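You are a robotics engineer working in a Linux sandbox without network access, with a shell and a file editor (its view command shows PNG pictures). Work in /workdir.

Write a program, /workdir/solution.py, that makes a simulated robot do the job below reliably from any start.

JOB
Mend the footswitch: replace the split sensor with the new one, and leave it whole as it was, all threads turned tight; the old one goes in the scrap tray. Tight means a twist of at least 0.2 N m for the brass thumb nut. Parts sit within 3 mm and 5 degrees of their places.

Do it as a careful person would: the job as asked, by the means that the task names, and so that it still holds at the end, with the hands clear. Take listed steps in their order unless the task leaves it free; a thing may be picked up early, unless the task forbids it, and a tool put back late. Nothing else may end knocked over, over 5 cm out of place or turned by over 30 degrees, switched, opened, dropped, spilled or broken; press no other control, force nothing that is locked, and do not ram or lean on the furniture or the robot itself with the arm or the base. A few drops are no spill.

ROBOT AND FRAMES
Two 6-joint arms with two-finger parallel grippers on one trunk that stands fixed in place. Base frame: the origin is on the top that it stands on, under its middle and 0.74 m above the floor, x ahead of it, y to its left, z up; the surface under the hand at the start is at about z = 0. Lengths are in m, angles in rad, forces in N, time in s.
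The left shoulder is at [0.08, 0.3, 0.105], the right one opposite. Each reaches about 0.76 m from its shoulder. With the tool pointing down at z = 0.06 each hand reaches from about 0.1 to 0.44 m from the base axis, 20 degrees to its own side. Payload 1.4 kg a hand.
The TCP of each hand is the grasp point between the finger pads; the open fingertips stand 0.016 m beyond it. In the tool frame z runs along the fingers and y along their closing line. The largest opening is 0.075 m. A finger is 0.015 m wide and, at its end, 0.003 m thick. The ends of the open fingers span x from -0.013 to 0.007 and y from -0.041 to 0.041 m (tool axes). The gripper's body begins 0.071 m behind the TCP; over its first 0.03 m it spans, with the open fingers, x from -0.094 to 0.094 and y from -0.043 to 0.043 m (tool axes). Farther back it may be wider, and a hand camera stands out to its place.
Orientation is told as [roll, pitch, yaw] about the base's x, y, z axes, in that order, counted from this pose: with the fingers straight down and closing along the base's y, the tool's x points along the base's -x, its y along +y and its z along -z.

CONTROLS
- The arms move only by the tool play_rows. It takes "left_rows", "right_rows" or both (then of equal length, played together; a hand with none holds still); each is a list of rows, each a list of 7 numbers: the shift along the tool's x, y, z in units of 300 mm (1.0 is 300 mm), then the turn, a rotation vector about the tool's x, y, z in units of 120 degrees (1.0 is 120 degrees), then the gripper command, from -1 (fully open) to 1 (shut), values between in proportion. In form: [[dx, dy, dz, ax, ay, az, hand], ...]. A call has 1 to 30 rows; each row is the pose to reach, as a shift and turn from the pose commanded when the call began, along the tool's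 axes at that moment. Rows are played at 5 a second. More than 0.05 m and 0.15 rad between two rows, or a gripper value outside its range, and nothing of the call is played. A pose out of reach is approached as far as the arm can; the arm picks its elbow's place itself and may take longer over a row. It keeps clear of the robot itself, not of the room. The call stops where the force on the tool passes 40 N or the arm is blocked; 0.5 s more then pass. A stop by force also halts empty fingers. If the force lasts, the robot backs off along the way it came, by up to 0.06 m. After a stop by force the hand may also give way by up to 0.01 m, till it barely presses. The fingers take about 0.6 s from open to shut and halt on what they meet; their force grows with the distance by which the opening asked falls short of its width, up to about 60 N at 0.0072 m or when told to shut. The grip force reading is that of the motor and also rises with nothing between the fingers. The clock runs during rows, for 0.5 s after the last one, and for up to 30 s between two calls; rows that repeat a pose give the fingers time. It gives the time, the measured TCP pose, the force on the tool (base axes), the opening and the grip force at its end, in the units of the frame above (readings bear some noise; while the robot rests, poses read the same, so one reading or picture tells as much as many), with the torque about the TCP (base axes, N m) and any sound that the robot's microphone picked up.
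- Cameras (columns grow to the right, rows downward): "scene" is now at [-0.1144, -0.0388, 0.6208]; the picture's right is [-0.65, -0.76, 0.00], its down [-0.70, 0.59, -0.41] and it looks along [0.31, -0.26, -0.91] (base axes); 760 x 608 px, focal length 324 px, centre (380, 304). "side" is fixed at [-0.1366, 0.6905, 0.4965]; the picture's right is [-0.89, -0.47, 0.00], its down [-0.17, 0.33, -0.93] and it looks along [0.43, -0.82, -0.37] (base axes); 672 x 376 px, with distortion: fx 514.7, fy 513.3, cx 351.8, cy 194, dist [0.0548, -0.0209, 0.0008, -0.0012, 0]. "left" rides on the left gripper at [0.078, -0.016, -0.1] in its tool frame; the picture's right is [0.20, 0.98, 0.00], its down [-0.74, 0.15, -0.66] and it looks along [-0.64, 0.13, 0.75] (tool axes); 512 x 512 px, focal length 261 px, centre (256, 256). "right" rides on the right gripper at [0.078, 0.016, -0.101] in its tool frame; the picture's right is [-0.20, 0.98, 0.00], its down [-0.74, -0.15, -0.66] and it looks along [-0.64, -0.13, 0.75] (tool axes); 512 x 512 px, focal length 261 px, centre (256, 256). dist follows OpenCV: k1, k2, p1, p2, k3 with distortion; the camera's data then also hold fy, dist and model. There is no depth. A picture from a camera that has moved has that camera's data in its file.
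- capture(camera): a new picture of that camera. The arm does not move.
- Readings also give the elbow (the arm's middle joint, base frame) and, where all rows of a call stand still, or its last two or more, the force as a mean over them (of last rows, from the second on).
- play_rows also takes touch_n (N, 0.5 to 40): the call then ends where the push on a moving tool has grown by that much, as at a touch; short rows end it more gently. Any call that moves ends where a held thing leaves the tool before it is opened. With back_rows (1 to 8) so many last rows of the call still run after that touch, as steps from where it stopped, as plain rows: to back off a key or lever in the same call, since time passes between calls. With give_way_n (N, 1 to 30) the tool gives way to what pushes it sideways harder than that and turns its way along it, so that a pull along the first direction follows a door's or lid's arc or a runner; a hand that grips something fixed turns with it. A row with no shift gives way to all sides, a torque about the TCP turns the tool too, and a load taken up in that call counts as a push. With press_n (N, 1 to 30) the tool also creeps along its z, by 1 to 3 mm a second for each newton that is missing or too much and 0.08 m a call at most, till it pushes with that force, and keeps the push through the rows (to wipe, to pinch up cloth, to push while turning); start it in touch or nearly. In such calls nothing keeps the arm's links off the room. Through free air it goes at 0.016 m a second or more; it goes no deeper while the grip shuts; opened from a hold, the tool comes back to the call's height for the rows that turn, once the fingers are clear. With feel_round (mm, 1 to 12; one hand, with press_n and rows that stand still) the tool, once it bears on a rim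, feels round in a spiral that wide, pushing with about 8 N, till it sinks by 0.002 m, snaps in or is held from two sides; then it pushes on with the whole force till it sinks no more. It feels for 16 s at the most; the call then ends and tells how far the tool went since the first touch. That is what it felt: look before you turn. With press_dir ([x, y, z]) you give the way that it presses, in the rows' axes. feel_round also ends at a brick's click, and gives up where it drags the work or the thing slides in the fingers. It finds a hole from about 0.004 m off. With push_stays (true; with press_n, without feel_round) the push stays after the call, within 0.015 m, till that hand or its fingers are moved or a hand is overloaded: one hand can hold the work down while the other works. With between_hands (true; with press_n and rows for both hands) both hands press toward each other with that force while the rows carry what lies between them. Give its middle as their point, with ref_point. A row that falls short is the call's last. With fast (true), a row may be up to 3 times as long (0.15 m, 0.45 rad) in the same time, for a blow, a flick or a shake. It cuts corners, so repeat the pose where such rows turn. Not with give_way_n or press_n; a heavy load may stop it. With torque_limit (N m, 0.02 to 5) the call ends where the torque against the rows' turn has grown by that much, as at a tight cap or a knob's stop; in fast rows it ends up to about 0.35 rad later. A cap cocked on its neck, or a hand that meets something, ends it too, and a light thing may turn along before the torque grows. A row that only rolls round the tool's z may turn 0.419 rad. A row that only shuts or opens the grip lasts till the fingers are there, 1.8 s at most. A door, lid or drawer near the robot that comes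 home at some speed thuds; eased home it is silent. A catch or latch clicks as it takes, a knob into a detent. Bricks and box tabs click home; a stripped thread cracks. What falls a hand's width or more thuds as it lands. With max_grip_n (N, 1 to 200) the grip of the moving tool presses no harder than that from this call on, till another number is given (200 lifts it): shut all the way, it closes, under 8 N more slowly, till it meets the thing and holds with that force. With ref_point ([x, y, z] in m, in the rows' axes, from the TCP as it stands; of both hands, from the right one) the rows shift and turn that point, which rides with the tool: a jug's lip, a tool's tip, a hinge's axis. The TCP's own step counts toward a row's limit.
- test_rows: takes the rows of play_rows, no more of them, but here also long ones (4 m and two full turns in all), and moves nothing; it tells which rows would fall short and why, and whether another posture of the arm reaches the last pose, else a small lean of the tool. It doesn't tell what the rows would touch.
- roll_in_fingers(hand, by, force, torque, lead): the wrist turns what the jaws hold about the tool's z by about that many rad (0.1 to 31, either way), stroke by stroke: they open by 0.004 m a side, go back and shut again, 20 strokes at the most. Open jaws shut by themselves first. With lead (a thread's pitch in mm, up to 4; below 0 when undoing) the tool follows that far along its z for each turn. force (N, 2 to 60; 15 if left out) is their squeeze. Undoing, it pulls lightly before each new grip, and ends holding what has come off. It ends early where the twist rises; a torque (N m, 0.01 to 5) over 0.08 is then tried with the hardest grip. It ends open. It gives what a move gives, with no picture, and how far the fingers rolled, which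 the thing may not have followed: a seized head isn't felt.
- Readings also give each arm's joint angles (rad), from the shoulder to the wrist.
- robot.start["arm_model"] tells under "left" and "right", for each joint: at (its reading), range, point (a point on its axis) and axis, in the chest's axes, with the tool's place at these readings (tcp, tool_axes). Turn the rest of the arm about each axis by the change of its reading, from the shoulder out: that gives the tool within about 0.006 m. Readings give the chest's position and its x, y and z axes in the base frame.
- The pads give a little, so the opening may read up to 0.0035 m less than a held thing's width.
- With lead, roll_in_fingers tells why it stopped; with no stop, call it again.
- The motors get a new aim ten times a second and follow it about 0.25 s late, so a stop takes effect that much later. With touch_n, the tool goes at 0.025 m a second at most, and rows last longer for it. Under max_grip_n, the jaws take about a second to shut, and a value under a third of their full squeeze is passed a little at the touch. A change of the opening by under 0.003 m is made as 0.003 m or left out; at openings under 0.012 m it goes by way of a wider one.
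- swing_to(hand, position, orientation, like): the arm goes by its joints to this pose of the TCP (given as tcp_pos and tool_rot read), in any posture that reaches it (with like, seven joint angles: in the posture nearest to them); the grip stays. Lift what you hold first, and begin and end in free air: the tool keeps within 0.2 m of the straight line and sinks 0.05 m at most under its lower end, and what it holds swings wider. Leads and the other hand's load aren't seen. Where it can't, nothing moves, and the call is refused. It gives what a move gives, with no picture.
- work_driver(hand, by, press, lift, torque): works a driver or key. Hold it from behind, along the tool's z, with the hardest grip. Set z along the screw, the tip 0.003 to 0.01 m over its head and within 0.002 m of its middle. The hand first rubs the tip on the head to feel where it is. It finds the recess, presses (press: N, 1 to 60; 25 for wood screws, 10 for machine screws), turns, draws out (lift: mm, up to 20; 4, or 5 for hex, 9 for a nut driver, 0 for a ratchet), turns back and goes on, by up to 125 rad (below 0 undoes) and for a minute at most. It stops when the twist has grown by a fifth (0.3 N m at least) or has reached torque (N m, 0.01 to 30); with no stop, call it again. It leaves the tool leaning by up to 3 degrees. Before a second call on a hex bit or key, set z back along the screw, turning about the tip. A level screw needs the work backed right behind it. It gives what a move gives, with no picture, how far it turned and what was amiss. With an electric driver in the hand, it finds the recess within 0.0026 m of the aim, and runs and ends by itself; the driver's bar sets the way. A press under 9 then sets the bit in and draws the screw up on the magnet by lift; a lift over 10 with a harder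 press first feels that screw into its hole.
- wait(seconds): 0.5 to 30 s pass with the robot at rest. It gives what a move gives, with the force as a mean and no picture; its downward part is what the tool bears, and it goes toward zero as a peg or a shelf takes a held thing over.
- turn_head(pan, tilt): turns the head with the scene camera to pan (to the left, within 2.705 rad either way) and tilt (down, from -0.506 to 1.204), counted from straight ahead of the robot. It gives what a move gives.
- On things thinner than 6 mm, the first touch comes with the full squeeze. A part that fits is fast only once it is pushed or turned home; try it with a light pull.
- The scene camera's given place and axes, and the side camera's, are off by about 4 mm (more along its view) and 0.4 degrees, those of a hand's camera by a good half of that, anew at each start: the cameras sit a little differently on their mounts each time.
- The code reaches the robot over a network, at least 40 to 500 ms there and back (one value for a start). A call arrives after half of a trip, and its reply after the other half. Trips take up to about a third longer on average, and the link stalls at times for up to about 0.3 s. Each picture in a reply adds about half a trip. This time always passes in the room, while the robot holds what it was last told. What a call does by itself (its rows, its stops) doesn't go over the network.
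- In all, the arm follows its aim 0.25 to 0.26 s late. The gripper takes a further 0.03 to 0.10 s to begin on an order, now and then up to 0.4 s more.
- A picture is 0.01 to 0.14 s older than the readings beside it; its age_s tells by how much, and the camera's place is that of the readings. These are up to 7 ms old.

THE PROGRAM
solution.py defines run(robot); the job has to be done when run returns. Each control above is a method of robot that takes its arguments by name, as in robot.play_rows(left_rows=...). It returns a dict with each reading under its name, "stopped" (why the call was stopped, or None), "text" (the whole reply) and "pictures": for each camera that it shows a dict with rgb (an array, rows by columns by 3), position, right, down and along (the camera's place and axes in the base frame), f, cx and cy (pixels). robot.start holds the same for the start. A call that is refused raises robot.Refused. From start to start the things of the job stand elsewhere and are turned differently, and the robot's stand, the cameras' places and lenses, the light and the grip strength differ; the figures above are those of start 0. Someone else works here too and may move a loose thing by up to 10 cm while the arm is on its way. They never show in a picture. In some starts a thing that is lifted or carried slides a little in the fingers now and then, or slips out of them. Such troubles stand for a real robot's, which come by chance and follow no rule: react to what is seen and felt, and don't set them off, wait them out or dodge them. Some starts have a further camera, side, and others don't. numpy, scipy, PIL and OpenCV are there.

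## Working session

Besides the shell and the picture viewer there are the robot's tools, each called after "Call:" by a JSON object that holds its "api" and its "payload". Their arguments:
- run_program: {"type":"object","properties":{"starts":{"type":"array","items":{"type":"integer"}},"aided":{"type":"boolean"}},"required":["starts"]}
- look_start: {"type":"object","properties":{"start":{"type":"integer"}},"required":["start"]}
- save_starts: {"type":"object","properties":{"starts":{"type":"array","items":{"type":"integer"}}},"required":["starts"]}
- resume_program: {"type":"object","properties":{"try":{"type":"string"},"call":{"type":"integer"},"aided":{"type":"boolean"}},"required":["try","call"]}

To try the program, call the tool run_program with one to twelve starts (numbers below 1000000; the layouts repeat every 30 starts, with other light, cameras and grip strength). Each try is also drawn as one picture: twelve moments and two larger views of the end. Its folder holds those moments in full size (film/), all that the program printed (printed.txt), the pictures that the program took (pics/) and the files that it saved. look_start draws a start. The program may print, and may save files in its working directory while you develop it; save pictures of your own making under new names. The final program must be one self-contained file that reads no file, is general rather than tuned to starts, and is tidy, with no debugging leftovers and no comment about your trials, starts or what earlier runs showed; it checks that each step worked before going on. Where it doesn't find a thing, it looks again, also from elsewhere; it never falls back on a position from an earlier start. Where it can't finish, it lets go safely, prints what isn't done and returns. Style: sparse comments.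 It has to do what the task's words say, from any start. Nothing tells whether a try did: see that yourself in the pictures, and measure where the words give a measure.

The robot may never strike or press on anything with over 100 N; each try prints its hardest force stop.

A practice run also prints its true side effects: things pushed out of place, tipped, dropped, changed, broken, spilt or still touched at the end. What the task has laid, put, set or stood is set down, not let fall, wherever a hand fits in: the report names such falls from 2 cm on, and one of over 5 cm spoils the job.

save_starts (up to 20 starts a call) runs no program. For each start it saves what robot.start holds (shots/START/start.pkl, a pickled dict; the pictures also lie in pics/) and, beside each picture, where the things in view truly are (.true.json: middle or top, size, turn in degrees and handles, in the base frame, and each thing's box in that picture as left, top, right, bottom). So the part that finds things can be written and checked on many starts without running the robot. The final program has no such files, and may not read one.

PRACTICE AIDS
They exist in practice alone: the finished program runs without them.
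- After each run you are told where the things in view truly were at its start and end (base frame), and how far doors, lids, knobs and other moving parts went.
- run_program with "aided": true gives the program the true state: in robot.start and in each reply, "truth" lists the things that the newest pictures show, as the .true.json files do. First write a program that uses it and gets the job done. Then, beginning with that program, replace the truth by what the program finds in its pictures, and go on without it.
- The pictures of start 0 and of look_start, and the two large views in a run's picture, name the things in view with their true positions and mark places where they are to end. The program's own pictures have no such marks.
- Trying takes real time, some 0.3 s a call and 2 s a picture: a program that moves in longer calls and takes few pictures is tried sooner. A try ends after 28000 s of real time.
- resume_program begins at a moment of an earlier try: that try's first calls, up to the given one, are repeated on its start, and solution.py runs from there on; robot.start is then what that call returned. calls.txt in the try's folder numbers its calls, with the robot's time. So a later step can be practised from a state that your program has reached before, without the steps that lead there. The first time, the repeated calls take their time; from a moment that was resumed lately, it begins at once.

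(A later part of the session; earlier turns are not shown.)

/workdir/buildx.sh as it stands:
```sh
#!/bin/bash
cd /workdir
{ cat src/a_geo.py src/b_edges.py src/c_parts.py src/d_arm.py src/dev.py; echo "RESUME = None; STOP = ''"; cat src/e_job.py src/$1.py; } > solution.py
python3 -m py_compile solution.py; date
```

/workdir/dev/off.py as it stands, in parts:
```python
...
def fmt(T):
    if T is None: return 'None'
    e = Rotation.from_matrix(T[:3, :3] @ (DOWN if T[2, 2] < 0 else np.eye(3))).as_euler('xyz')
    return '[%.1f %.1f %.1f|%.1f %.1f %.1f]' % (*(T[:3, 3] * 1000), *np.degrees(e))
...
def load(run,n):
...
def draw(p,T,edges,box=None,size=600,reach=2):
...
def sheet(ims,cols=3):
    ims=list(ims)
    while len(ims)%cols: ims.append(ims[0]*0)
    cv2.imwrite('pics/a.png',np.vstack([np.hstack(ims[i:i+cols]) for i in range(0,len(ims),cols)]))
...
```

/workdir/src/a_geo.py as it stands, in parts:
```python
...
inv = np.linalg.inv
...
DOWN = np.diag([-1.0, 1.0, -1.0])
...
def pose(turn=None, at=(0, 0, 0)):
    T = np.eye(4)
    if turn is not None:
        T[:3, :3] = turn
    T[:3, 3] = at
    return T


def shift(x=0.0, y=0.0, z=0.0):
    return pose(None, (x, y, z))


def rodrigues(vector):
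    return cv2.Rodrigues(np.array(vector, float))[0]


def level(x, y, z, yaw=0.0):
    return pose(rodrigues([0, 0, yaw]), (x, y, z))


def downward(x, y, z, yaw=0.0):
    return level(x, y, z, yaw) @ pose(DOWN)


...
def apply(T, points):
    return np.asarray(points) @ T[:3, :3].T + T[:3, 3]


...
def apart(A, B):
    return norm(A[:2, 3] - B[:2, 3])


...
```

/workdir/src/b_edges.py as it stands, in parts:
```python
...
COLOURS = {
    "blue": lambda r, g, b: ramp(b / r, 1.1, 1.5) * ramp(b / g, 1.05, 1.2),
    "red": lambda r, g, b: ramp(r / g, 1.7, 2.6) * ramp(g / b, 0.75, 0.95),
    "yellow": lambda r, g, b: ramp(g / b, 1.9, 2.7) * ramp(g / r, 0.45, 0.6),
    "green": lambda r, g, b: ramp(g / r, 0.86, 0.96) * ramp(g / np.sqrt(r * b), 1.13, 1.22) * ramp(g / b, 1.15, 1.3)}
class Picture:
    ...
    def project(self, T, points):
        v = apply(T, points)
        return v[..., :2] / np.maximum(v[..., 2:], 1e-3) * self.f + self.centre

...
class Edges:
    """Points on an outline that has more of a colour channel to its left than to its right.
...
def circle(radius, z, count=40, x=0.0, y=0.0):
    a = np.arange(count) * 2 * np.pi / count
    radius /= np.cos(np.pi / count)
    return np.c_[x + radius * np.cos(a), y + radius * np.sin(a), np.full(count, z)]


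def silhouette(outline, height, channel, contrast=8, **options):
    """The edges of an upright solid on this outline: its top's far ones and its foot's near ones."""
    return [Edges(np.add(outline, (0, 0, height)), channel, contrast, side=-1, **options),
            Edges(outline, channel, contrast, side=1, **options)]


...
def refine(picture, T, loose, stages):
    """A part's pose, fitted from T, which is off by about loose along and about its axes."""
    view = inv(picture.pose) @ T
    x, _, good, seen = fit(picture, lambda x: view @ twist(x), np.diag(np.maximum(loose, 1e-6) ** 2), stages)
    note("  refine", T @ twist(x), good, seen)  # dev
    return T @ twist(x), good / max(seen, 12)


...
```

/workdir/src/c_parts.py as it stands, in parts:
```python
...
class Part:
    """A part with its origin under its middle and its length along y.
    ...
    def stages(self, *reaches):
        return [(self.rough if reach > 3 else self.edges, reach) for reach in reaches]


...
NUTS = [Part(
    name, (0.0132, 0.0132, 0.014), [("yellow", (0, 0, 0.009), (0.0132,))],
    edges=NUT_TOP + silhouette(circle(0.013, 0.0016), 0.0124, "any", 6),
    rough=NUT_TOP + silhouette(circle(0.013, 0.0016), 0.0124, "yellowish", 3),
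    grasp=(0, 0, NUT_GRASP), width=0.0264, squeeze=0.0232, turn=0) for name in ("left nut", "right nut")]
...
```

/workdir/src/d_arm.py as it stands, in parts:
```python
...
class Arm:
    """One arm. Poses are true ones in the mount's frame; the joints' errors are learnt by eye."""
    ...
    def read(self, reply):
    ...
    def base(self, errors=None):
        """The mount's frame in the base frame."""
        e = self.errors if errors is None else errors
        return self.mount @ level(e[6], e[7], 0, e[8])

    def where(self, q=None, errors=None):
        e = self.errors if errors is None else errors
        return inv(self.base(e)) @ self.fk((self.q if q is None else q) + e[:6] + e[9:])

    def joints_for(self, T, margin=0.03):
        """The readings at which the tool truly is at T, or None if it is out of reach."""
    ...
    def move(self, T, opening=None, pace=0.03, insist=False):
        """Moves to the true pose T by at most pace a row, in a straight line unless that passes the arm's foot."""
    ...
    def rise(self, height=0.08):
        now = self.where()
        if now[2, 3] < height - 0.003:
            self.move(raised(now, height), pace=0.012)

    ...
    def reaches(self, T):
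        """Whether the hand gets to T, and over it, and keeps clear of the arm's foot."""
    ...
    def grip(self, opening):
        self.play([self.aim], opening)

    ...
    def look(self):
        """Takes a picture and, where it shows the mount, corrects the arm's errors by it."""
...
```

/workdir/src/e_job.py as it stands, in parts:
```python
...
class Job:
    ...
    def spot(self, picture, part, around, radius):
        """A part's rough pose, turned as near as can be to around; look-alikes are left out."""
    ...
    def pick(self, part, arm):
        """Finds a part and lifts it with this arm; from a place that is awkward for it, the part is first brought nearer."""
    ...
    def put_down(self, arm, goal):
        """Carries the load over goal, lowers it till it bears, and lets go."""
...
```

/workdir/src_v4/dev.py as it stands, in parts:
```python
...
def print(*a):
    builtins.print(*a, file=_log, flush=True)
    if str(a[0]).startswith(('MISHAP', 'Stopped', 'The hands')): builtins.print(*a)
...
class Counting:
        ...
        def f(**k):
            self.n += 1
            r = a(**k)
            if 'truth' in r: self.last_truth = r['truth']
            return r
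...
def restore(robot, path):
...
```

View /workdir/pics/a.png

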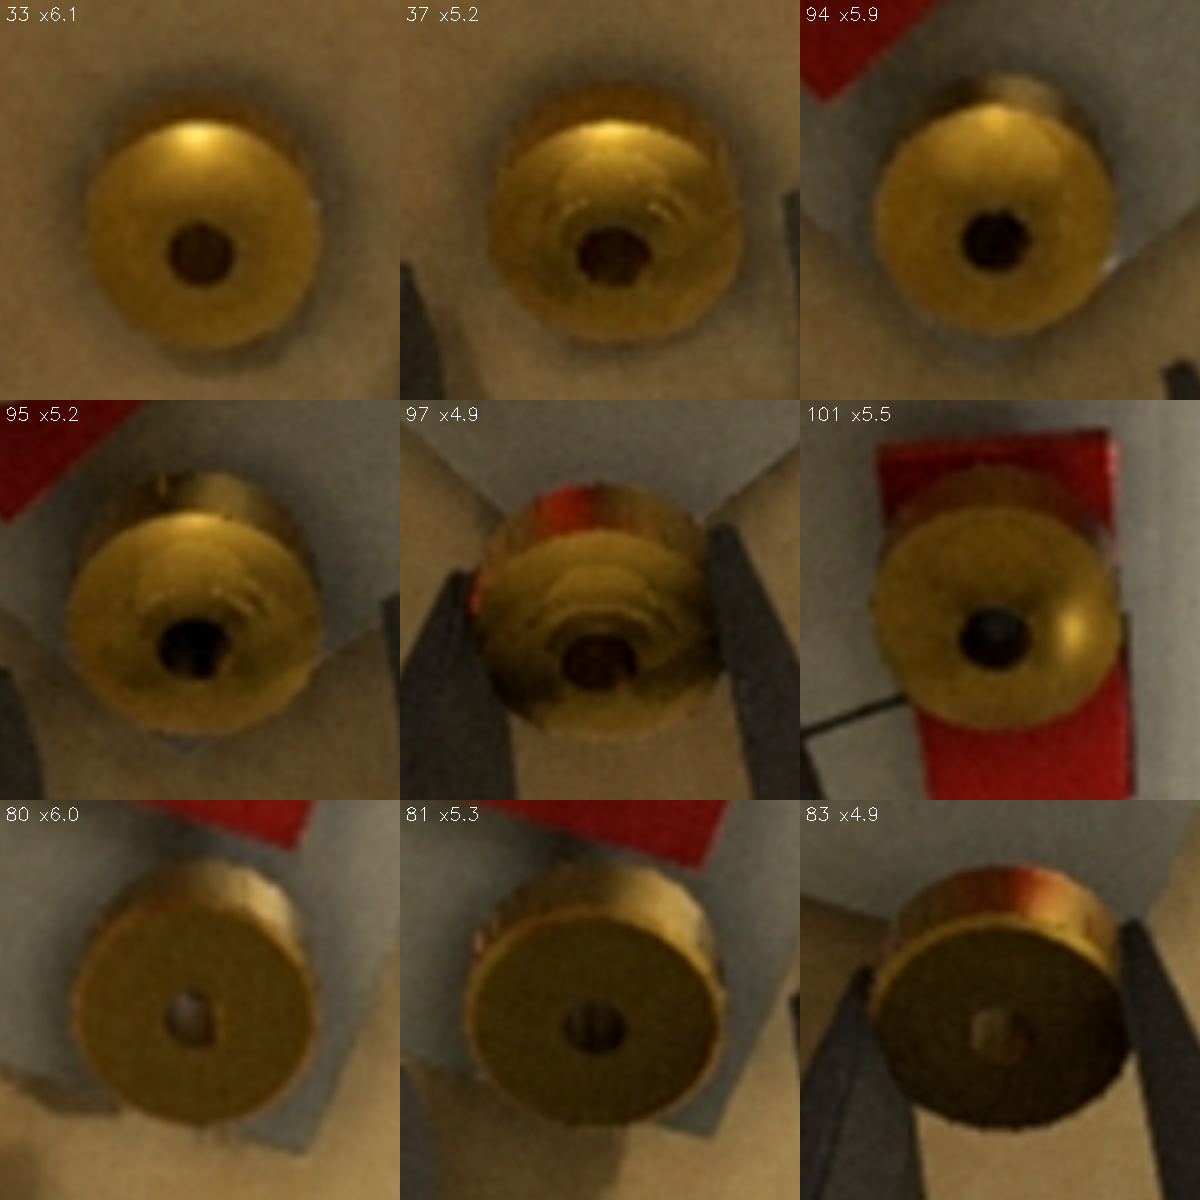

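```bash
cd /workdir; cat > /tmp/v.py <<'E'
exec(open('dev/off.py').read())
QUIET=True
r='025_start157'
def model(h,foot=0.0005,R=0.013):
    return [Edges(circle(0.00335, 0.014, 16), "dark", 2), Edges(circle(R, h), "light", 2, side=1), Edges(circle(R, h), "any", 6, side=-1), Edges(circle(R, foot), "any", 6, side=1)]
cases=((33,(0.097,-0.187,0.007)),(37,(0.097,-0.188,0.007)),(40,(0.037,-0.108,0.0102)),(41,(0.037,-0.108,0.0102)),(94,(0.037,-0.11,0.0102)),(95,(0.037,-0.11,0.0102)),(97,(0.036,-0.11,0.046)),(101,(0,-0.097,0.032)),(107,(0,-0.097,0.032)))
for h in (0.009,0.0095,0.010,0.0105,0.011,0.0115,0.012,0.0125):
    out=[]
    for i,P in cases:
        p=load(r,i); m=model(h)
        T,s=refine(p,shift(*P),(0.004,0.004,0.002,0,0,0),[(m,x) for x in (12,8,5,3,2,2)])
        out.append('%.2f/%.1f'%(s,T[2,3]*1000))
    print(h,out)
ims=[]
for i,P in cases:
    p=load(r,i); m=model(0.0105)
    T,s=refine(p,shift(*P),(0.004,0.004,0.002,0,0,0),[(m,x) for x in (12,8,5,3,2,2)])
    ims.append(draw(p,T,m,size=400,reach=3))
sheet(ims,3)
E
python3 /tmp/v.py
```

```text
0.009 ['0.65/7.8', '0.55/7.4', '0.49/10.7', '0.42/10.1', '0.51/11.0', '0.38/10.8', '0.54/46.9', '0.42/32.6', '0.31/33.2']
0.0095 ['0.73/7.6', '0.59/7.0', '0.46/10.7', '0.50/11.2', '0.54/11.5', '0.43/10.7', '0.62/46.4', '0.45/32.5', '0.39/32.3']
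0.01 ['0.73/7.7', '0.68/6.6', '0.43/11.2', '0.53/11.5', '0.49/11.4', '0.42/10.9', '0.67/46.0', '0.49/32.7', '0.39/32.4']
0.0105 ['0.84/7.6', '0.66/6.2', '0.41/11.2', '0.50/11.5', '0.46/11.3', '0.49/11.5', '0.58/45.8', '0.43/32.7', '0.41/32.9']
0.011 ['0.80/7.3', '0.57/6.0', '0.49/11.5', '0.47/12.3', '0.49/11.6', '0.46/12.0', '0.40/45.9', '0.45/32.9', '0.38/33.0']
0.0115 ['0.70/7.1', '0.54/5.7', '0.42/10.7', '0.50/11.8', '0.47/11.4', '0.55/12.8', '0.35/45.7', '0.49/33.5', '0.40/33.0']
0.012 ['0.65/6.7', '0.49/5.5', '0.47/10.9', '0.49/10.9', '0.46/10.9', '0.51/11.5', '0.35/45.4', '0.46/33.6', '0.45/32.9']
0.0125 ['0.64/6.5', '0.46/5.4', '0.42/10.5', '0.42/10.1', '0.50/10.5', '0.49/10.7', '0.31/45.7', '0.51/33.1', '0.47/32.1']
```

View /workdir/pics/a.png

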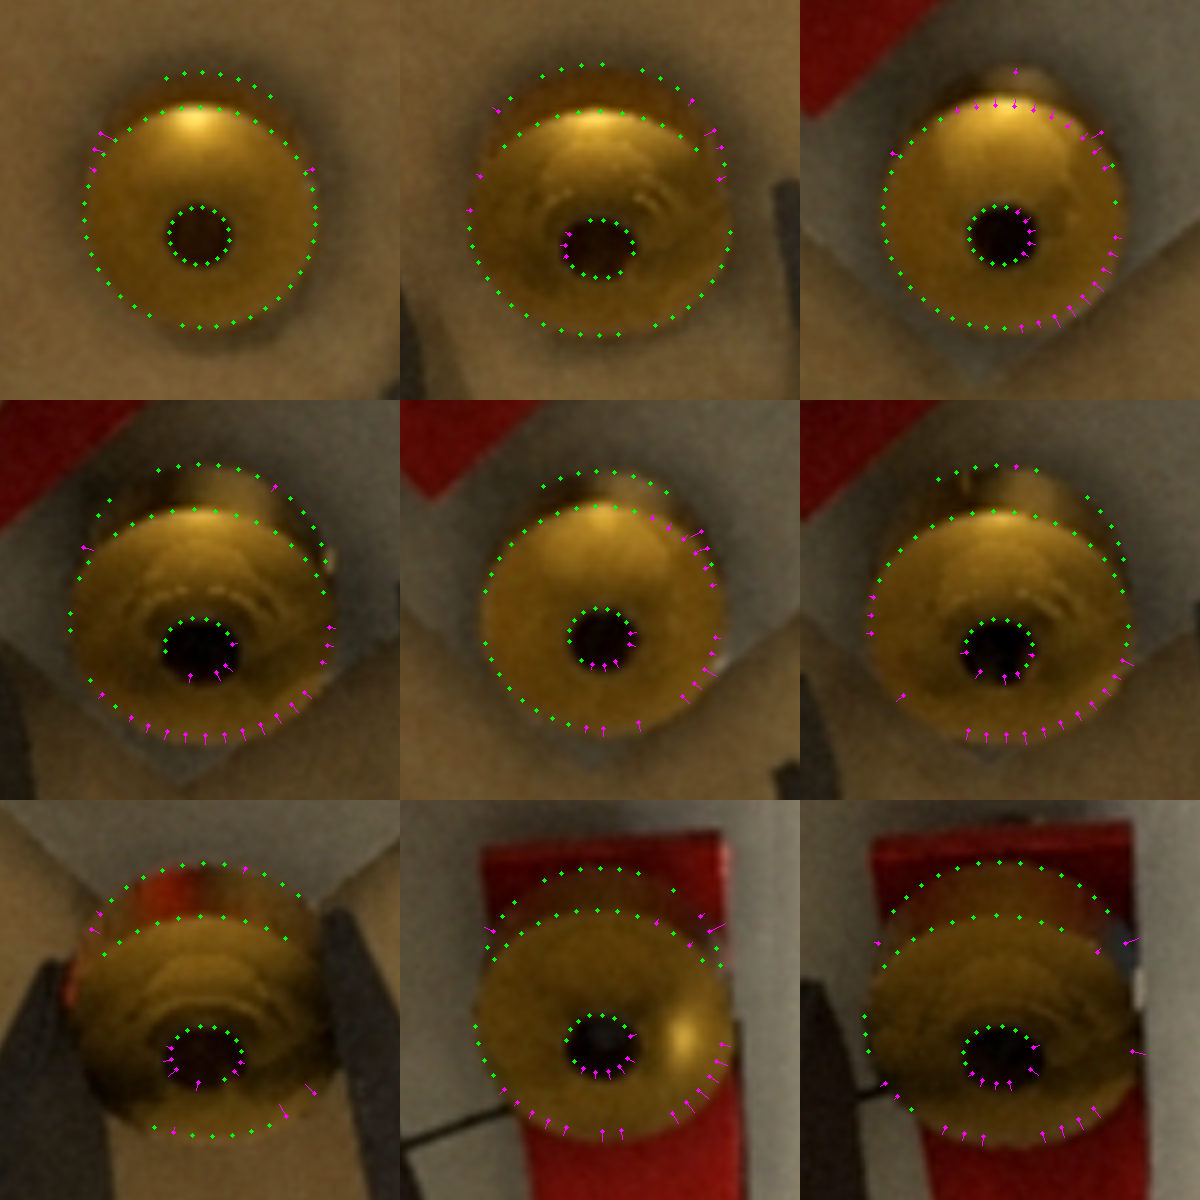

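```bash
cd /workdir; cat > /tmp/v.py <<'E'
exec(open('dev/off.py').read())
QUIET=True
r='025_start157'
def model(h,foot,R,hole):
    return [Edges(circle(hole, 0.014, 16), "dark", 2), Edges(circle(R, h), "light", 2, side=1), Edges(circle(R, h), "any", 6, side=-1), Edges(circle(R, foot), "any", 6, side=1)]
cases=[(40,(0.037,-0.108,0.011)),(41,(0.037,-0.108,0.011)),(42,(0.037,-0.108,0.011)),(94,(0.037,-0.11,0.011)),(95,(0.037,-0.11,0.011)),(97,(0.036,-0.11,0.046)),(99,(0,-0.097,0.047)),(101,(0,-0.097,0.032)),(107,(0,-0.097,0.032))]
ps=[load(r,i) for i,_ in cases]
res=[]
for h in (0.0095,0.010,0.0105,0.011):
  for R in (0.013,0.0132,0.0134):
    for hole in (0.0034,0.0036):
      for foot in (0.0003,0.001):
        out=[]
        m=model(h,foot,R,hole)
        for p,(i,P) in zip(ps,cases):
            T,s=refine(p,shift(*P),(0.004,0.004,0.002,0,0,0),[(m,x) for x in (12,8,5,3,2,2)])
            out.append((s,T[2,3]*1000-P[2]*1000))
        out=np.array(out); res.append((out[:,0].mean(),h,R,hole,foot,out[:,0].round(2),out[:,1].round(1)))
for x in sorted(res,key=lambda x:-x[0])[:8]: print(*x)
E
python3 /tmp/v.py
```

```text
0.7538730279575351 0.011 0.0134 0.0036 0.001 [0.76 0.74 0.78 0.8  0.81 0.66 0.72 0.77 0.75] [0.4 0.9 0.8 0.6 0.9 0.6 0.8 2.  1.6]
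0.7519177131580966 0.0105 0.0134 0.0036 0.001 [0.73 0.81 0.8  0.8  0.73 0.71 0.68 0.74 0.77] [0.8 1.1 1.1 0.9 1.2 0.6 1.2 2.  1.9]
0.7226627387691814 0.0105 0.0134 0.0036 0.0003 [0.76 0.7  0.8  0.82 0.74 0.61 0.75 0.69 0.64] [0.5 0.5 1.1 0.7 1.  0.6 0.8 1.7 1.4]
0.7137970792935878 0.01 0.0134 0.0036 0.0003 [0.74 0.78 0.73 0.82 0.76 0.65 0.72 0.59 0.62] [ 0.8  0.6  0.9  0.7  1.  -0.   0.5  1.2  1.3]
0.7106001892303263 0.011 0.0132 0.0036 0.001 [0.72 0.69 0.72 0.74 0.76 0.62 0.64 0.77 0.74] [1.5 1.4 1.4 1.1 1.9 1.2 0.6 2.8 2.5]
0.682674871750502 0.01 0.0134 0.0036 0.001 [0.73 0.73 0.73 0.74 0.76 0.59 0.63 0.57 0.67] [0.8 1.  1.1 1.  1.4 0.2 0.8 1.2 1.9]
0.6813968194479302 0.0105 0.0132 0.0036 0.0003 [0.73 0.74 0.8  0.73 0.73 0.6  0.71 0.54 0.56] [1.6 1.3 1.8 1.1 2.2 0.6 0.8 1.7 1.5]
0.6803939310846183 0.0105 0.0134 0.0034 0.0003 [0.7  0.66 0.69 0.78 0.73 0.56 0.65 0.7  0.64] [0.7 0.8 0.9 0.7 1.  0.4 0.6 2.1 1.6]
```

```bash
cd /workdir; cat > /tmp/v.py <<'E'
exec(open('dev/off.py').read())
import glob
print(sorted(glob.glob('runs/02[45]*')))
for run in ('025_start157','025_start173','024_start129','024_start114','024_start144'):
    try: at,head,arms,n=pickle.load(open(f'runs/{run}/cp_undo1.pkl','rb'))
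    except Exception as e: print(run,e); continue
    a=arms[0]; arm=Arm.__new__(Arm); arm.__dict__.update(a)
    print(run,arm.hand,fmt(arm.base()),'lim',arm.limits.T)
    for x,y in ((0.11,0),):
      for yaw in (np.pi/2,-np.pi/2):
        for pitch in (-0.68,0,0.68):
            T=level(x,y,0.006,yaw)@pose(rodrigues([0,pitch,0]))@pose(DOWN)@shift(0.0025,0,-0.015)
            print('  ',x,y,round(yaw,2),pitch,arm.joints_for(T,-1),arm.reaches(T))
E
python3 /tmp/v.py
```

```text
['runs/024_start131', 'runs/024_start139', 'runs/024_start144', 'runs/024_start146', 'runs/024_start149', 'runs/024_start153', 'runs/024_start157', 'runs/024_start160', 'runs/024_start162', 'runs/024_start167', 'runs/025_start157', 'runs/025_start160', 'runs/025_start171', 'runs/025_start173', 'runs/025_start175', 'runs/025_start176', 'runs/025_start178', 'runs/025_start182']
025_start157 right [238.9 -289.5 0.0|0.0 0.0 0.1] lim [[-2.58 -1.54  0.03 -1.54  0.03 -2.06]
 [ 3.02  2.06  3.05  1.54  3.11  2.06]]
   0.11 0 1.57 -0.68 [-0.24  0.26  2.01  1.    0.9  -1.89] True
   0.11 0 1.57 0 [ 0.18  0.17  2.05  0.85  1.55 -1.41] True
   0.11 0 1.57 0.68 [ 0.5   0.51  1.9   1.03  2.14 -0.97] True
   0.11 0 -1.57 -0.68 [0.31 0.29 1.97 1.05 2.19 1.95] True
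   0.11 0 -1.57 0 [-0.11  0.16  2.06  0.85  1.55  1.45] True
   0.11 0 -1.57 0.68 [-0.44  0.48  1.95  0.97  0.95  1.01] True
025_start173 left [220.8 57.4 0.0|0.0 0.0 -0.1] lim [[-2.58 -1.54  0.03 -1.54  0.03 -2.06]
 [ 3.02  2.06  3.05  1.54  3.11  2.06]]
   0.11 0 1.57 -0.68 [0.87 0.81 1.2  1.74 1.99 2.57] False
   0.11 0 1.57 0 [0.64 0.31 1.89 0.99 1.57 2.22] False
   0.11 0 1.57 0.68 [0.34 0.22 2.33 0.37 0.94 2.01] False
   0.11 0 -1.57 -0.68 [ 0.53  0.16  2.16  0.47  1.   -0.91] True
   0.11 0 -1.57 0 [ 0.81  0.5   1.6   1.08  1.57 -0.75] True
   0.11 0 -1.57 0.68 [ 0.96  1.16  0.75  1.86  1.94 -0.49] False
024_start129 [Errno 2] No such file or directory: 'runs/024_start129/cp_undo1.pkl'
024_start114 [Errno 2] No such file or directory: 'runs/024_start114/cp_undo1.pkl'
024_start144 right [259.2 -340.5 0.0|0.0 0.0 0.4] lim [[-2.58 -1.54  0.03 -1.54  0.03 -2.06]
 [ 3.02  2.06  3.05  1.54  3.11  2.06]]
   0.11 0 1.57 -0.68 [-0.37  0.4   1.83  1.21  0.98 -1.94] True
   0.11 0 1.57 0 [ 0.01  0.22  2.    0.92  1.61 -1.46] True
   0.11 0 1.57 0.68 [ 0.34  0.47  1.97  0.97  2.24 -1.05] True
   0.11 0 -1.57 -0.68 [0.14 0.28 1.99 0.98 2.28 1.85] True
   0.11 0 -1.57 0 [-0.25  0.26  1.95  0.94  1.61  1.42] True
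   0.11 0 -1.57 0.68 [-0.54  0.62  1.73  1.19  1.04  1.02] True
```

```bash
cd /workdir; cp -r src src_v5; cat > src/x10.py <<'E'

ROCK = 0.68
FLIP = pose(np.diag([1.0, -1.0, -1.0]), (0, 0, 0.014))
UNDER = [Edges(circle(0.0036, 0.014, 16), "dark", 2), Edges(circle(0.0134, 0.0107), "light", 2, side=1),
         *silhouette(circle(0.0134, 0.001), 0.0097, "any", 6)]

def rocked(centre, yaw, pitch):
    return level(*centre, yaw) @ pose(rodrigues([0, pitch, 0]) @ DOWN) @ shift(0.0025, 0, -0.015)

def nuts(arm):
    print('   TRUTH', [(t['centre'], t['yaw'], t['tilt'], t['foot_top_z']) for t in arm.robot.last_truth if 'nut' in t['name'] or 'mount' in t['name']])

def run(robot):
    job = restore(robot, '/workdir/runs/025_start157/cp_nut0.pkl')
    arm, nut = job.arm, NUTS[1]
    job.pick(nut, arm)
    job.put_down(arm, shift(0.11, 0, 0))
    yaw = np.pi / 2
    c = np.array([0.11, 0, 0.006])
    for dz in (0.05, 0.02):
        arm.move(rocked(c + (0, 0, dz), yaw, -ROCK), 0.045)
        p = arm.look(); nuts(arm)
        T, s = refine(p, shift(*c) @ shift(z=-0.006), (0.006, 0.006, 0.006, 0, 0, 0), [(UNDER, r) for r in (20, 12, 8, 5, 3, 2, 2)])
        c = apply(T, (0, 0, 0.006))
    arm.move(rocked(c, yaw, -ROCK), pace=0.008)
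    arm.look(); nuts(arm)
    arm.grip(nut.squeeze)
    arm.look(); nuts(arm)
    arm.move(rocked(c + (0, 0, 0.02), yaw, -ROCK), pace=0.008)
    arm.move(rocked(c + (0, 0, 0.02), yaw, 0))
    arm.look(); nuts(arm)
    arm.move(rocked(c + (0, 0, 0.02), yaw, ROCK))
    arm.look(); nuts(arm)
    for dz in (0.012, 0.008, 0.004, 0.0, -0.004):
        tool = rocked(c + (0, 0, dz), yaw, ROCK)
        arm.move(tool, pace=0.008)
        arm.look(); nuts(arm)
        if arm.where()[2, 3] - tool[2, 3] > 0.002:
            break
    arm.grip(0.045)
    arm.look(); nuts(arm)
    arm.rise()
    for y in (1.5, 1.0, 0.5, 0, -0.5, -1.0, -1.5):
        for z in (0.09, 0.055):
            arm.move(downward(c[0], c[1], z, y))
            arm.look(); nuts(arm)
        arm.rise()
E
./buildx.sh x10
```

```text
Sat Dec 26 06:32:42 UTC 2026
```

Call:
{"api": "resume_program", "payload": {"try": "025_start157", "call": 316, "aided": true}}

```text
start 157: the program ran to its end; ended at 553 s after 75 calls; force stops 0; side effects: none; picture: runs/026_start157/film.png
truly, at the start (base frame, m): sensor middle [0.251, 0.019, 0.008], turned 159.0 degrees; red pressure bar middle [0.257, -0.29, 0.037], turned -90.0 degrees; brass thumb nut middle [0.257, -0.193, 0.039], turned -90.0 degrees; brass thumb nut middle [0.257, -0.387, 0.039], turned -90.0 degrees; split sensor middle [0.257, -0.29, 0.019], turned -90.0 degrees; scrap tray top [0.247, -0.565, 0.004], turned -64.0 degrees; yellow lead middle [0.344, 0.29, 0.003]; red lead middle [0.344, 0.36, 0.003]; green lead middle [0.344, 0.22, 0.003]; sensor mount middle [0.257, -0.29, 0.022], turned -90.0 degrees; teal t-shirt middle [0.53, -0.166, 0.046], its own corners (two of the hem, then the upper outer ends) [[0.629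, -0.209, 0.002], [0.597, -0.19, 0.002], [0.627, -0.127, 0.031], [0.626, -0.14, 0.004]], the middle of its top edge [0.472, -0.145, 0.079], 13% lying open; yellow jack plug middle [0.217, 0.312, 0.007], turned -96.0 degrees; yellow jack plug middle [0.217, 0.268, 0.007], turned -114.0 degrees; red jack plug middle [0.217, 0.338, 0.007], turned -95.0 degrees; green jack plug middle [0.217, 0.242, 0.007], turned -111.0 degrees; red jack plug middle [0.217, 0.382, 0.007], turned -95.0 degrees
truly, at the end (base frame, m): sensor middle [0.256, -0.29, 0.019], turned 90.0 degrees; red pressure bar middle [0.256, -0.289, 0.037], turned -90.0 degrees; brass thumb nut middle [0.256, -0.193, 0.039], turned -142.0 degrees; brass thumb nut middle [0.366, -0.287, 0.013], turned -1.0 degrees; split sensor middle [0.242, -0.557, 0.012], turned -62.0 degrees; scrap tray top [0.247, -0.565, 0.004], turned -64.0 degrees; yellow lead middle [0.344, 0.29, 0.003]; sensor mount middle [0.256, -0.29, 0.022], turned -90.0 degrees; red lead middle [0.344, 0.36, 0.003]; green lead middle [0.344, 0.22, 0.003]; yellow jack plug middle [0.217, 0.312, 0.007], turned -96.0 degrees; yellow jack plug middle [0.217, 0.268, 0.007], turned -114.0 degrees; teal t-shirt middle [0.53, -0.166, 0.045], its own corners (two of the hem, then the upper outer ends) [[0.629, -0.209, 0.002], [0.597, -0.19, 0.002], [0.627, -0.126, 0.031], [0.626, -0.141, 0.004]], the middle of its top edge [0.469, -0.144, 0.077], 13% lying open; green jack plug middle [0.217, 0.242, 0.007], turned -111.0 degrees; green jack plug middle [0.217, 0.198, 0.007], turned -101.0 degrees; scrap tray middle [0.247, -0.565, 0.014], turned -64.0 degrees
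```

```bash
cd /workdir; grep -v "^  sight\|^  pic\|^  spot" runs/026_start157/log.txt | sed 's/aim-q \[[^]]*\] //; s/ play / /; s/(\[0.25[0-9], -0.[12][0-9]*, 0.0[23][29]\], [^)]*),*//g' | cut -c1-150 | sed -n '/\[1[01][0-9]/,$p' | head -52 | tail -44
```

```text
  498s r 1  [108.9 -2.8 15.5|-0.7 -0.3 0.1] w39.5 F [0.9, -0.2, 5.7] M 0.02 G 0.2  
  500s r 7  [108.9 -4.2 78.6|-0.6 0.0 0.3] w39.5 F [0.0, 0.9, 0.1] M -0.01 G 0.0  
  505s r 19  [109.9 -13.3 65.8|-0.2 -38.9 90.1] w45.5 F [-2.4, 1.4, -0.8] M -0.01 G 0.0  
   TRUTH []
  refine [110.9 -0.4 0.6|-0.0 -0.0 0.0] 55 74
  506s r 1  [107.5 -11.0 35.3|0.5 -38.8 89.8] w45.5 F [-2.3, 1.9, -1.0] M -0.02 G 0.1  
   TRUTH []
  refine [110.3 0.1 0.5|-0.0 0.0 0.0] 51 74
  507s r 3  [109.1 -12.6 16.6|-0.1 -38.7 90.2] w45.2 F [-0.5, 0.5, 2.6] M 0.0 G 0.0  
   TRUTH []
  509s r 1  [109.5 -13.1 17.1|-0.4 -38.7 90.5] w26.0 F [-0.4, 0.0, 2.1] M -0.04 G 24.9  
   TRUTH [ ([0.365, -0.289, 0.007], -71.0, 179, [0.0, 0.014]), ]
  510s r 3  [109.7 -11.3 34.8|0.2 -38.7 89.9] w26.0 F [0.0, -0.1, -1.6] M 0.0 G 25.4  
  512s r 6  [109.1 -1.3 40.5|0.3 -0.0 90.2] w26.0 F [-2.6, -0.4, -0.9] M 0.01 G 25.2  
   TRUTH [ ([0.363, -0.287, 0.025], -66.0, 141, [0.008, 0.041]), ]
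  514s r 6  [111.2 9.5 37.9|-0.5 38.4 89.7] w26.0 F [-1.5, -1.2, -0.8] M 0.01 G 25.6  
   TRUTH [ ([0.368, -0.286, 0.021], -37.0, 103, [0.004, 0.039]), ]
  516s r 2  [109.8 7.9 30.0|-0.1 38.4 89.8] w26.0 F [-0.2, 0.0, 0.4] M -0.01 G 25.7  
   TRUTH [ ([0.366, -0.287, 0.014], -36.0, 103, [-0.004, 0.032]), ]
  517s r 1  [110.2 7.0 29.3|-0.3 38.9 89.8] w26.0 F [1.0, 1.3, 1.8] M 0.01 G 25.6  
   TRUTH [ ([0.366, -0.289, 0.014], -34.0, 102, [-0.004, 0.032]), ]
  518s r 1  [110.4 7.2 29.1|-0.3 39.3 90.0] w26.0 F [0.8, 1.6, 3.6] M -0.07 G 25.3  
   TRUTH [ ([0.366, -0.29, 0.014], -33.0, 102, [-0.004, 0.032]), ]
  520s r 1  [109.4 6.6 26.2|0.2 39.7 90.2] w45.0 F [0.2, 0.6, 0.3] M 0.02 G 0.1  
   TRUTH [ ([0.366, -0.287, 0.013], -1.0, 90, [-0.004, 0.03]), ]
  521s r 5  [109.4 7.8 78.2|0.2 39.9 90.2] w45.0 F [-0.3, 0.1, -0.4] M 0.02 G 0.0  
  523s r 7  [110.3 -1.2 89.7|-0.1 0.2 86.0] w45.0 F [1.4, 0.1, 0.6] M -0.01 G 0.1  
   TRUTH [ ([0.366, -0.287, 0.013], -1.0, 90, [-0.004, 0.03]), ]
  525s r 2  [109.0 0.3 55.1|0.1 0.0 86.0] w45.0 F [0.8, -0.6, 0.6] M 0.03 G 0.0  
   TRUTH [ ([0.366, -0.287, 0.013], -1.0, 90, [-0.004, 0.03]), ]
  526s r 3  [109.5 -1.3 79.0|0.4 -0.3 85.8] w45.0 F [-1.1, 0.4, -1.2] M -0.02 G 0.1  
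  528s r 5  [110.9 -1.2 90.0|-0.1 0.2 57.1] w45.0 F [-2.7, 0.3, -0.5] M 0.0 G 0.0  
   TRUTH [ ([0.366, -0.287, 0.013], -1.0, 90, [-0.004, 0.03]), ]
  530s r 2  [110.4 -0.4 55.5|-0.1 0.2 57.5] w45.0 F [0.2, -0.8, 1.1] M -0.01 G 0.0  
   TRUTH [ ([0.366, -0.287, 0.013], -1.0, 90, [-0.004, 0.03]), ]
  531s r 3  [109.7 -1.3 78.4|0.1 0.4 57.5] w45.0 F [0.0, -0.3, -1.6] M 0.03 G 0.1  
  533s r 5  [110.7 -0.4 89.8|-0.2 0.1 28.4] w45.0 F [-1.8, -0.1, 0.2] M 0.03 G 0.1  
   TRUTH [ ([0.366, -0.287, 0.013], -1.0, 90, [-0.004, 0.03]), ]
  534s r 2  [109.9 -0.5 53.8|-0.1 0.1 29.0] w45.0 F [1.9, -0.4, 0.4] M 0.0 G 0.0  
   TRUTH [ ([0.366, -0.287, 0.013], -1.0, 90, [-0.004, 0.03]), ]
  536s r 3  [109.1 -2.3 79.0|0.2 0.3 28.4] w45.0 F [-0.4, 1.0, -1.7] M -0.03 G 0.2  
  537s r 5  [109.7 -1.0 89.3|0.1 -0.0 -0.1] w45.0 F [-1.8, -1.2, -0.6] M 0.04 G 0.1  
   TRUTH [ ([0.366, -0.287, 0.013], -1.0, 90, [-0.004, 0.03]), ]
  538s r 2  [109.4 0.3 54.9|0.1 0.1 0.1] w45.0 F [0.2, 0.5, 1.1] M 0.0 G 0.0  
```

```bash
cd /workdir; grep -c "pic" runs/026_start157/log.txt; cat > /tmp/v.py <<'E'
exec(open('dev/off.py').read())
QUIET=True
ims=[]
def crop(run,i,P,size=300):
    p=load(run,i); V=inv(p.pose)
    pts=p.project(V,circle(0.022,0.0)+P); c=pts.mean(0); h=(pts.max(0)-pts.min(0)).max()/2+10
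    S=size/(2*h); M=np.array([[S,0,-(c[0]-h)*S],[0,S,-(c[1]-h)*S]])
    im=cv2.warpAffine(np.ascontiguousarray(p.rgb[...,::-1]).astype(np.uint8),M,(size,size),flags=cv2.INTER_CUBIC)
    m=COLOURS['yellow'](*(x+5 for x in p.planes))
    m=cv2.warpAffine((m*255).astype(np.uint8),M,(size//2*2,size))
    im[-100:,-100:]=cv2.resize(m,(100,100))[...,None]
    cv2.putText(im,f'{i} x{S:.1f}',(5,20),0,0.6,(255,255,255),1)
    return im
import glob
n=len(glob.glob('runs/026_start157/k*.pkl'))
for i in range(n-14,n): ims.append(crop('026_start157',i,np.array((0.11,0.002,0.013))))
for i in (28,30): ims.append(crop('025_start157',i,np.array((0.064,-0.107,0.013))))
sheet(ims,4)
E
python3 /tmp/v.py
```

```text
29
```

View /workdir/pics/a.png

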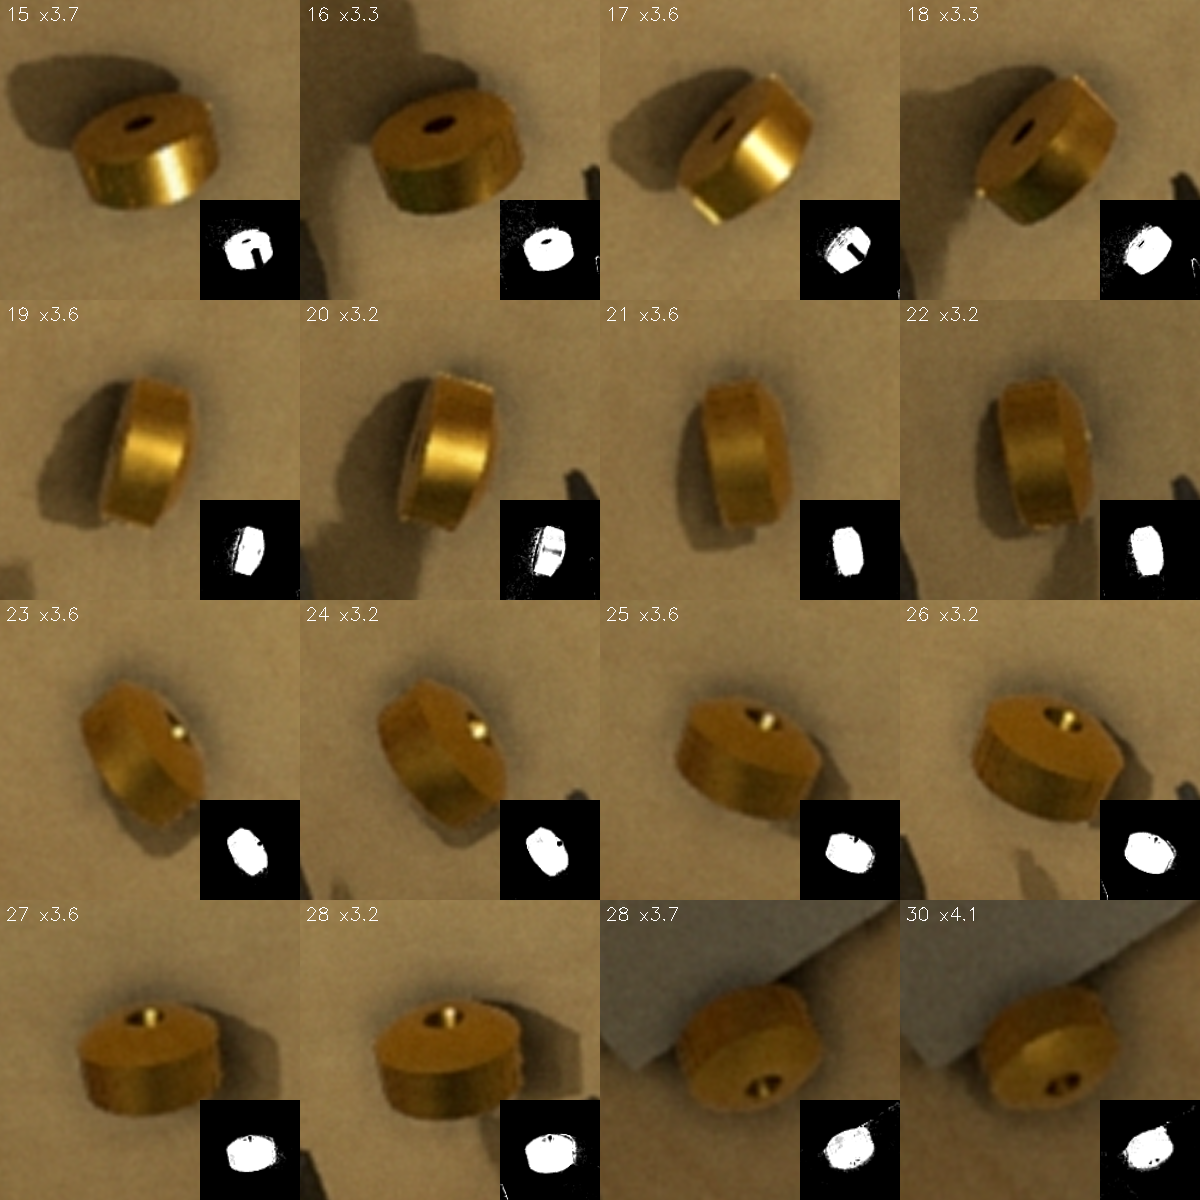

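```bash
cd /workdir; cat > dev/att.py <<'E'
exec(open('dev/off.py').read())
QUIET=True
FLIP = pose(np.diag([1.0, -1.0, -1.0]), (0, 0, 0.014))
UH=[Edges(circle(0.0036, 0.014, 16), "dark", 2), Edges(circle(0.0134, 0.0107), "light", 2, side=1)]
UNDER=Part("u",NUTS[0].size,NUTS[0].patches,edges=UH+silhouette(circle(0.0134, 0.001), 0.0097, "any", 6),rough=UH+silhouette(circle(0.0134, 0.001), 0.0097, "yellowish", 3),turn=0)
def attitude(p,centre,verbose=False):
    out=[]
    for tilt,count in ((0,1),(0.8,6),(1.57,10),(2.35,6),(3.14,1)):
        for a in np.arange(count)*2*np.pi/count:
            T=level(*centre,a)@pose(rodrigues([tilt,0,0]))@shift(z=-0.007)
            part,F=(NUTS[0],np.eye(4)) if apply(inv(T),p.pose[:3,3])[2]>0.007 else (UNDER,FLIP)
            T,s=refine(p,T@F,(0.004,0.004,0.004,0.25,0.25,0),part.stages(12,8,5,3,2,2))
            out.append((s,T@F))
    out.sort(key=lambda o:-o[0])
    return out
def show(T):
    n=T[:3,2]; return 'c%s tilt %.0f az %.0f'%((apply(T,(0,0,0.007))*1000).round(1),np.degrees(np.arccos(n[2])),np.degrees(np.arctan2(n[1],n[0])))
E
cat > /tmp/v.py <<'E'
exec(open('dev/att.py').read())
cases=[('026_start157',i,(0.11,0.0,0.0)) for i in range(15,29)]+[('025_start157',i,(0.06,-0.105,0)) for i in (27,28,30)]+[('025_start157',i,(0.037,-0.11,0.0102)) for i in (40,41,94)]+[('025_start157',i,(0.037,0.11,0.0102)) for i in (80,81)]
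for r,i,c in cases:
    p=load(r,i); t=time.time()
    T,s=spot(p,NUTS[0],np.array(c),0.025)
    if T is None: print(i,'nospot'); continue
    o=attitude(p,apply(T,(0,0,0.009)))
    print(i,'spot %.2f'%s,' | '.join('%.2f %s'%(s,show(T)) for s,T in o[:2]),'%.1fs'%(time.time()-t))
E
python3 /tmp/v.py
```

```text
15 spot 0.75 0.63 c[111.3   4.6   7. ] tilt 92 az -91 | 0.55 c[110.7   1.   10.4] tilt 93 az 88 0.8s
16 spot 0.96 0.63 c[111.3   4.8   7.5] tilt 92 az -91 | 0.59 c[110.7   0.9  11. ] tilt 92 az 88 0.5s
17 spot 0.59 0.67 c[112.2   3.4   6. ] tilt 93 az -92 | 0.45 c[112.    3.8   8.1] tilt 125 az -80 0.5s
18 spot 0.84 0.55 c[110.9  -0.1  11.7] tilt 92 az 88 | 0.52 c[112.5   3.4   7.7] tilt 92 az -90 0.5s
19 spot 0.53 0.52 c[110.7   1.6   8.7] tilt 93 az -89 | 0.37 c[111.7   0.9   7.7] tilt 89 az 90 0.5s
20 spot 0.54 0.49 c[114.    3.2   9.2] tilt 102 az -83 | 0.41 c[112.2   1.6   8.8] tilt 85 az 92 0.5s
21 spot 0.61 0.41 c[111.7  -1.4   7.7] tilt 61 az -99 | 0.37 c[111.6   1.7   9.6] tilt 93 az -93 0.5s
22 spot 0.66 0.47 c[110.5   2.9  10.9] tilt 95 az -88 | 0.40 c[112.3  -2.4  10.5] tilt 79 az -122 0.5s
23 spot 0.66 0.64 c[110.2   1.8   9.9] tilt 92 az -89 | 0.40 c[111.4  -1.8   8.4] tilt 125 az 81 0.5s
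24 spot 0.71 0.65 c[110.3   1.7  10.3] tilt 92 az -90 | 0.48 c[111.9  -1.6   6.8] tilt 93 az 90 0.5s
25 spot 0.75 0.75 c[110.3   1.3  10.7] tilt 91 az -90 | 0.47 c[111.1  -1.4   7.5] tilt 51 az -99 0.5s
26 spot 0.90 0.70 c[110.2   1.2  10.7] tilt 90 az -89 | 0.41 c[110.3  -2.3  10.4] tilt 146 az 78 0.5s
27 spot 0.82 0.76 c[110.    0.9  10.5] tilt 91 az -90 | 0.44 c[109.6  -2.5   7.2] tilt 94 az 90 0.5s
28 spot 0.91 0.76 c[109.8   1.7  11.8] tilt 91 az -90 | 0.40 c[109.7  -1.7   8.3] tilt 40 az -84 0.5s
27 spot 0.61 0.71 c[  66.2 -106.8   11.1] tilt 145 az 167 | 0.60 c[  66.1 -108.7   10.5] tilt 145 az -175 0.4s
28 spot 0.89 0.73 c[  64.4 -106.9   13. ] tilt 145 az 180 | 0.73 c[  64.8 -107.3   12.2] tilt 145 az -178 0.5s
30 spot 0.88 0.75 c[  64.8 -107.6   11.7] tilt 144 az -177 | 0.73 c[  64.6 -107.3   12.6] tilt 145 az -179 0.5s
40 spot 0.90 0.80 c[  36.  -107.6   19.4] tilt 179 az 23 | 0.49 c[  37.2 -108.8   19.7] tilt 14 az 144 0.5s
41 spot 0.89 0.79 c[  35.9 -107.7   18.9] tilt 179 az -15 | 0.54 c[  36.  -107.8   16.4] tilt 6 az -51 0.5s
94 spot 0.90 0.81 c[  36.7 -110.3   19.5] tilt 179 az 56 | 0.49 c[  38.1 -111.7   20.5] tilt 132 az -41 0.5s
80 spot 0.93 0.68 c[ 36.1 109.2  16.5] tilt 1 az 65 | 0.53 c[ 36.1 109.4  18.2] tilt 176 az -9 0.5s
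81 spot 0.97 0.86 c[ 36.4 109.5  15.8] tilt 0 az -51 | 0.56 c[ 36.  109.4  18.3] tilt 178 az 2 0.5s
```

```bash
cd /workdir; cat > /tmp/v.py <<'E'
exec(open('dev/att.py').read())
import glob,multiprocessing as mp
def one(f):
    run=f.split('/')[1]; i=int(f[-7:-4]); p=load(run,i); out=[]
    if p.k['load'] or not p.k['mounted']: return out
    for name in ('left nut','right nut'):
        T=p.k['at'][name]
        if apart(T,p.tool)>0.012 or abs(T[2,3]-0.032)<0.008: continue
        if run=='025_start157' and name=='right nut' and i>26: continue
        S,s=spot(p,NUTS[0],T[:3,3],0.025)
        if S is None or s<0.45: continue
        F,up=refine(p,S,(0.006,0.006,0.012,0.08,0.08,0),NUTS[0].stages(12,8,5,3,2,2))
        o=attitude(p,apply(S,(0,0,0.009)))
        best=lambda c:max([x[0] for x in o if c(x[1][2,2])] or [0])
        out.append((up,best(lambda z:z>0.9),best(lambda z:z<=0.9),run,i,p.tool[2,3]))
    return out
fs=sorted(glob.glob('runs/02[1-5]_*/k*.pkl'))
with mp.Pool(8) as P: R=[x for r in P.map(one,fs,20) for x in r]
A=np.array([r[:3] for r in R]); print(len(A),np.percentile(A,[0,5,50,95,100],axis=0))
for r in sorted(R,key=lambda r:r[0]-r[2])[:12]: print(np.round(r[:3],2),r[3:5],round(r[5],3))
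E
nproc; time python3 /tmp/v.py
```

```text
2
169 [[0.51 0.46 0.38]
 [0.64 0.65 0.47]
 [0.81 0.81 0.58]
 [0.92 0.92 0.69]
 [0.98 0.96 0.73]]
[0.64 0.61 0.61] ('024_start131', 74) 0.087
[0.51 0.46 0.49] ('024_start139', 85) 0.085
[0.65 0.7  0.62] ('025_start176', 65) 0.088
[0.58 0.68 0.54] ('021_start143', 57) 0.087
[0.58 0.65 0.54] ('025_start173', 62) 0.088
[0.69 0.73 0.64] ('024_start149', 64) 0.087
[0.77 0.76 0.7 ] ('021_start143', 72) 0.084
[0.69 0.69 0.62] ('025_start171', 80) 0.086
[0.76 0.85 0.68] ('023_start138', 61) 0.087
[0.72 0.74 0.64] ('025_start160', 60) 0.087
[0.81 0.82 0.73] ('021_start126', 77) 0.086
[0.77 0.77 0.68] ('024_start157', 95) 0.087
real	1m50.515s
user	3m15.454s
sys	0m20.962s
```

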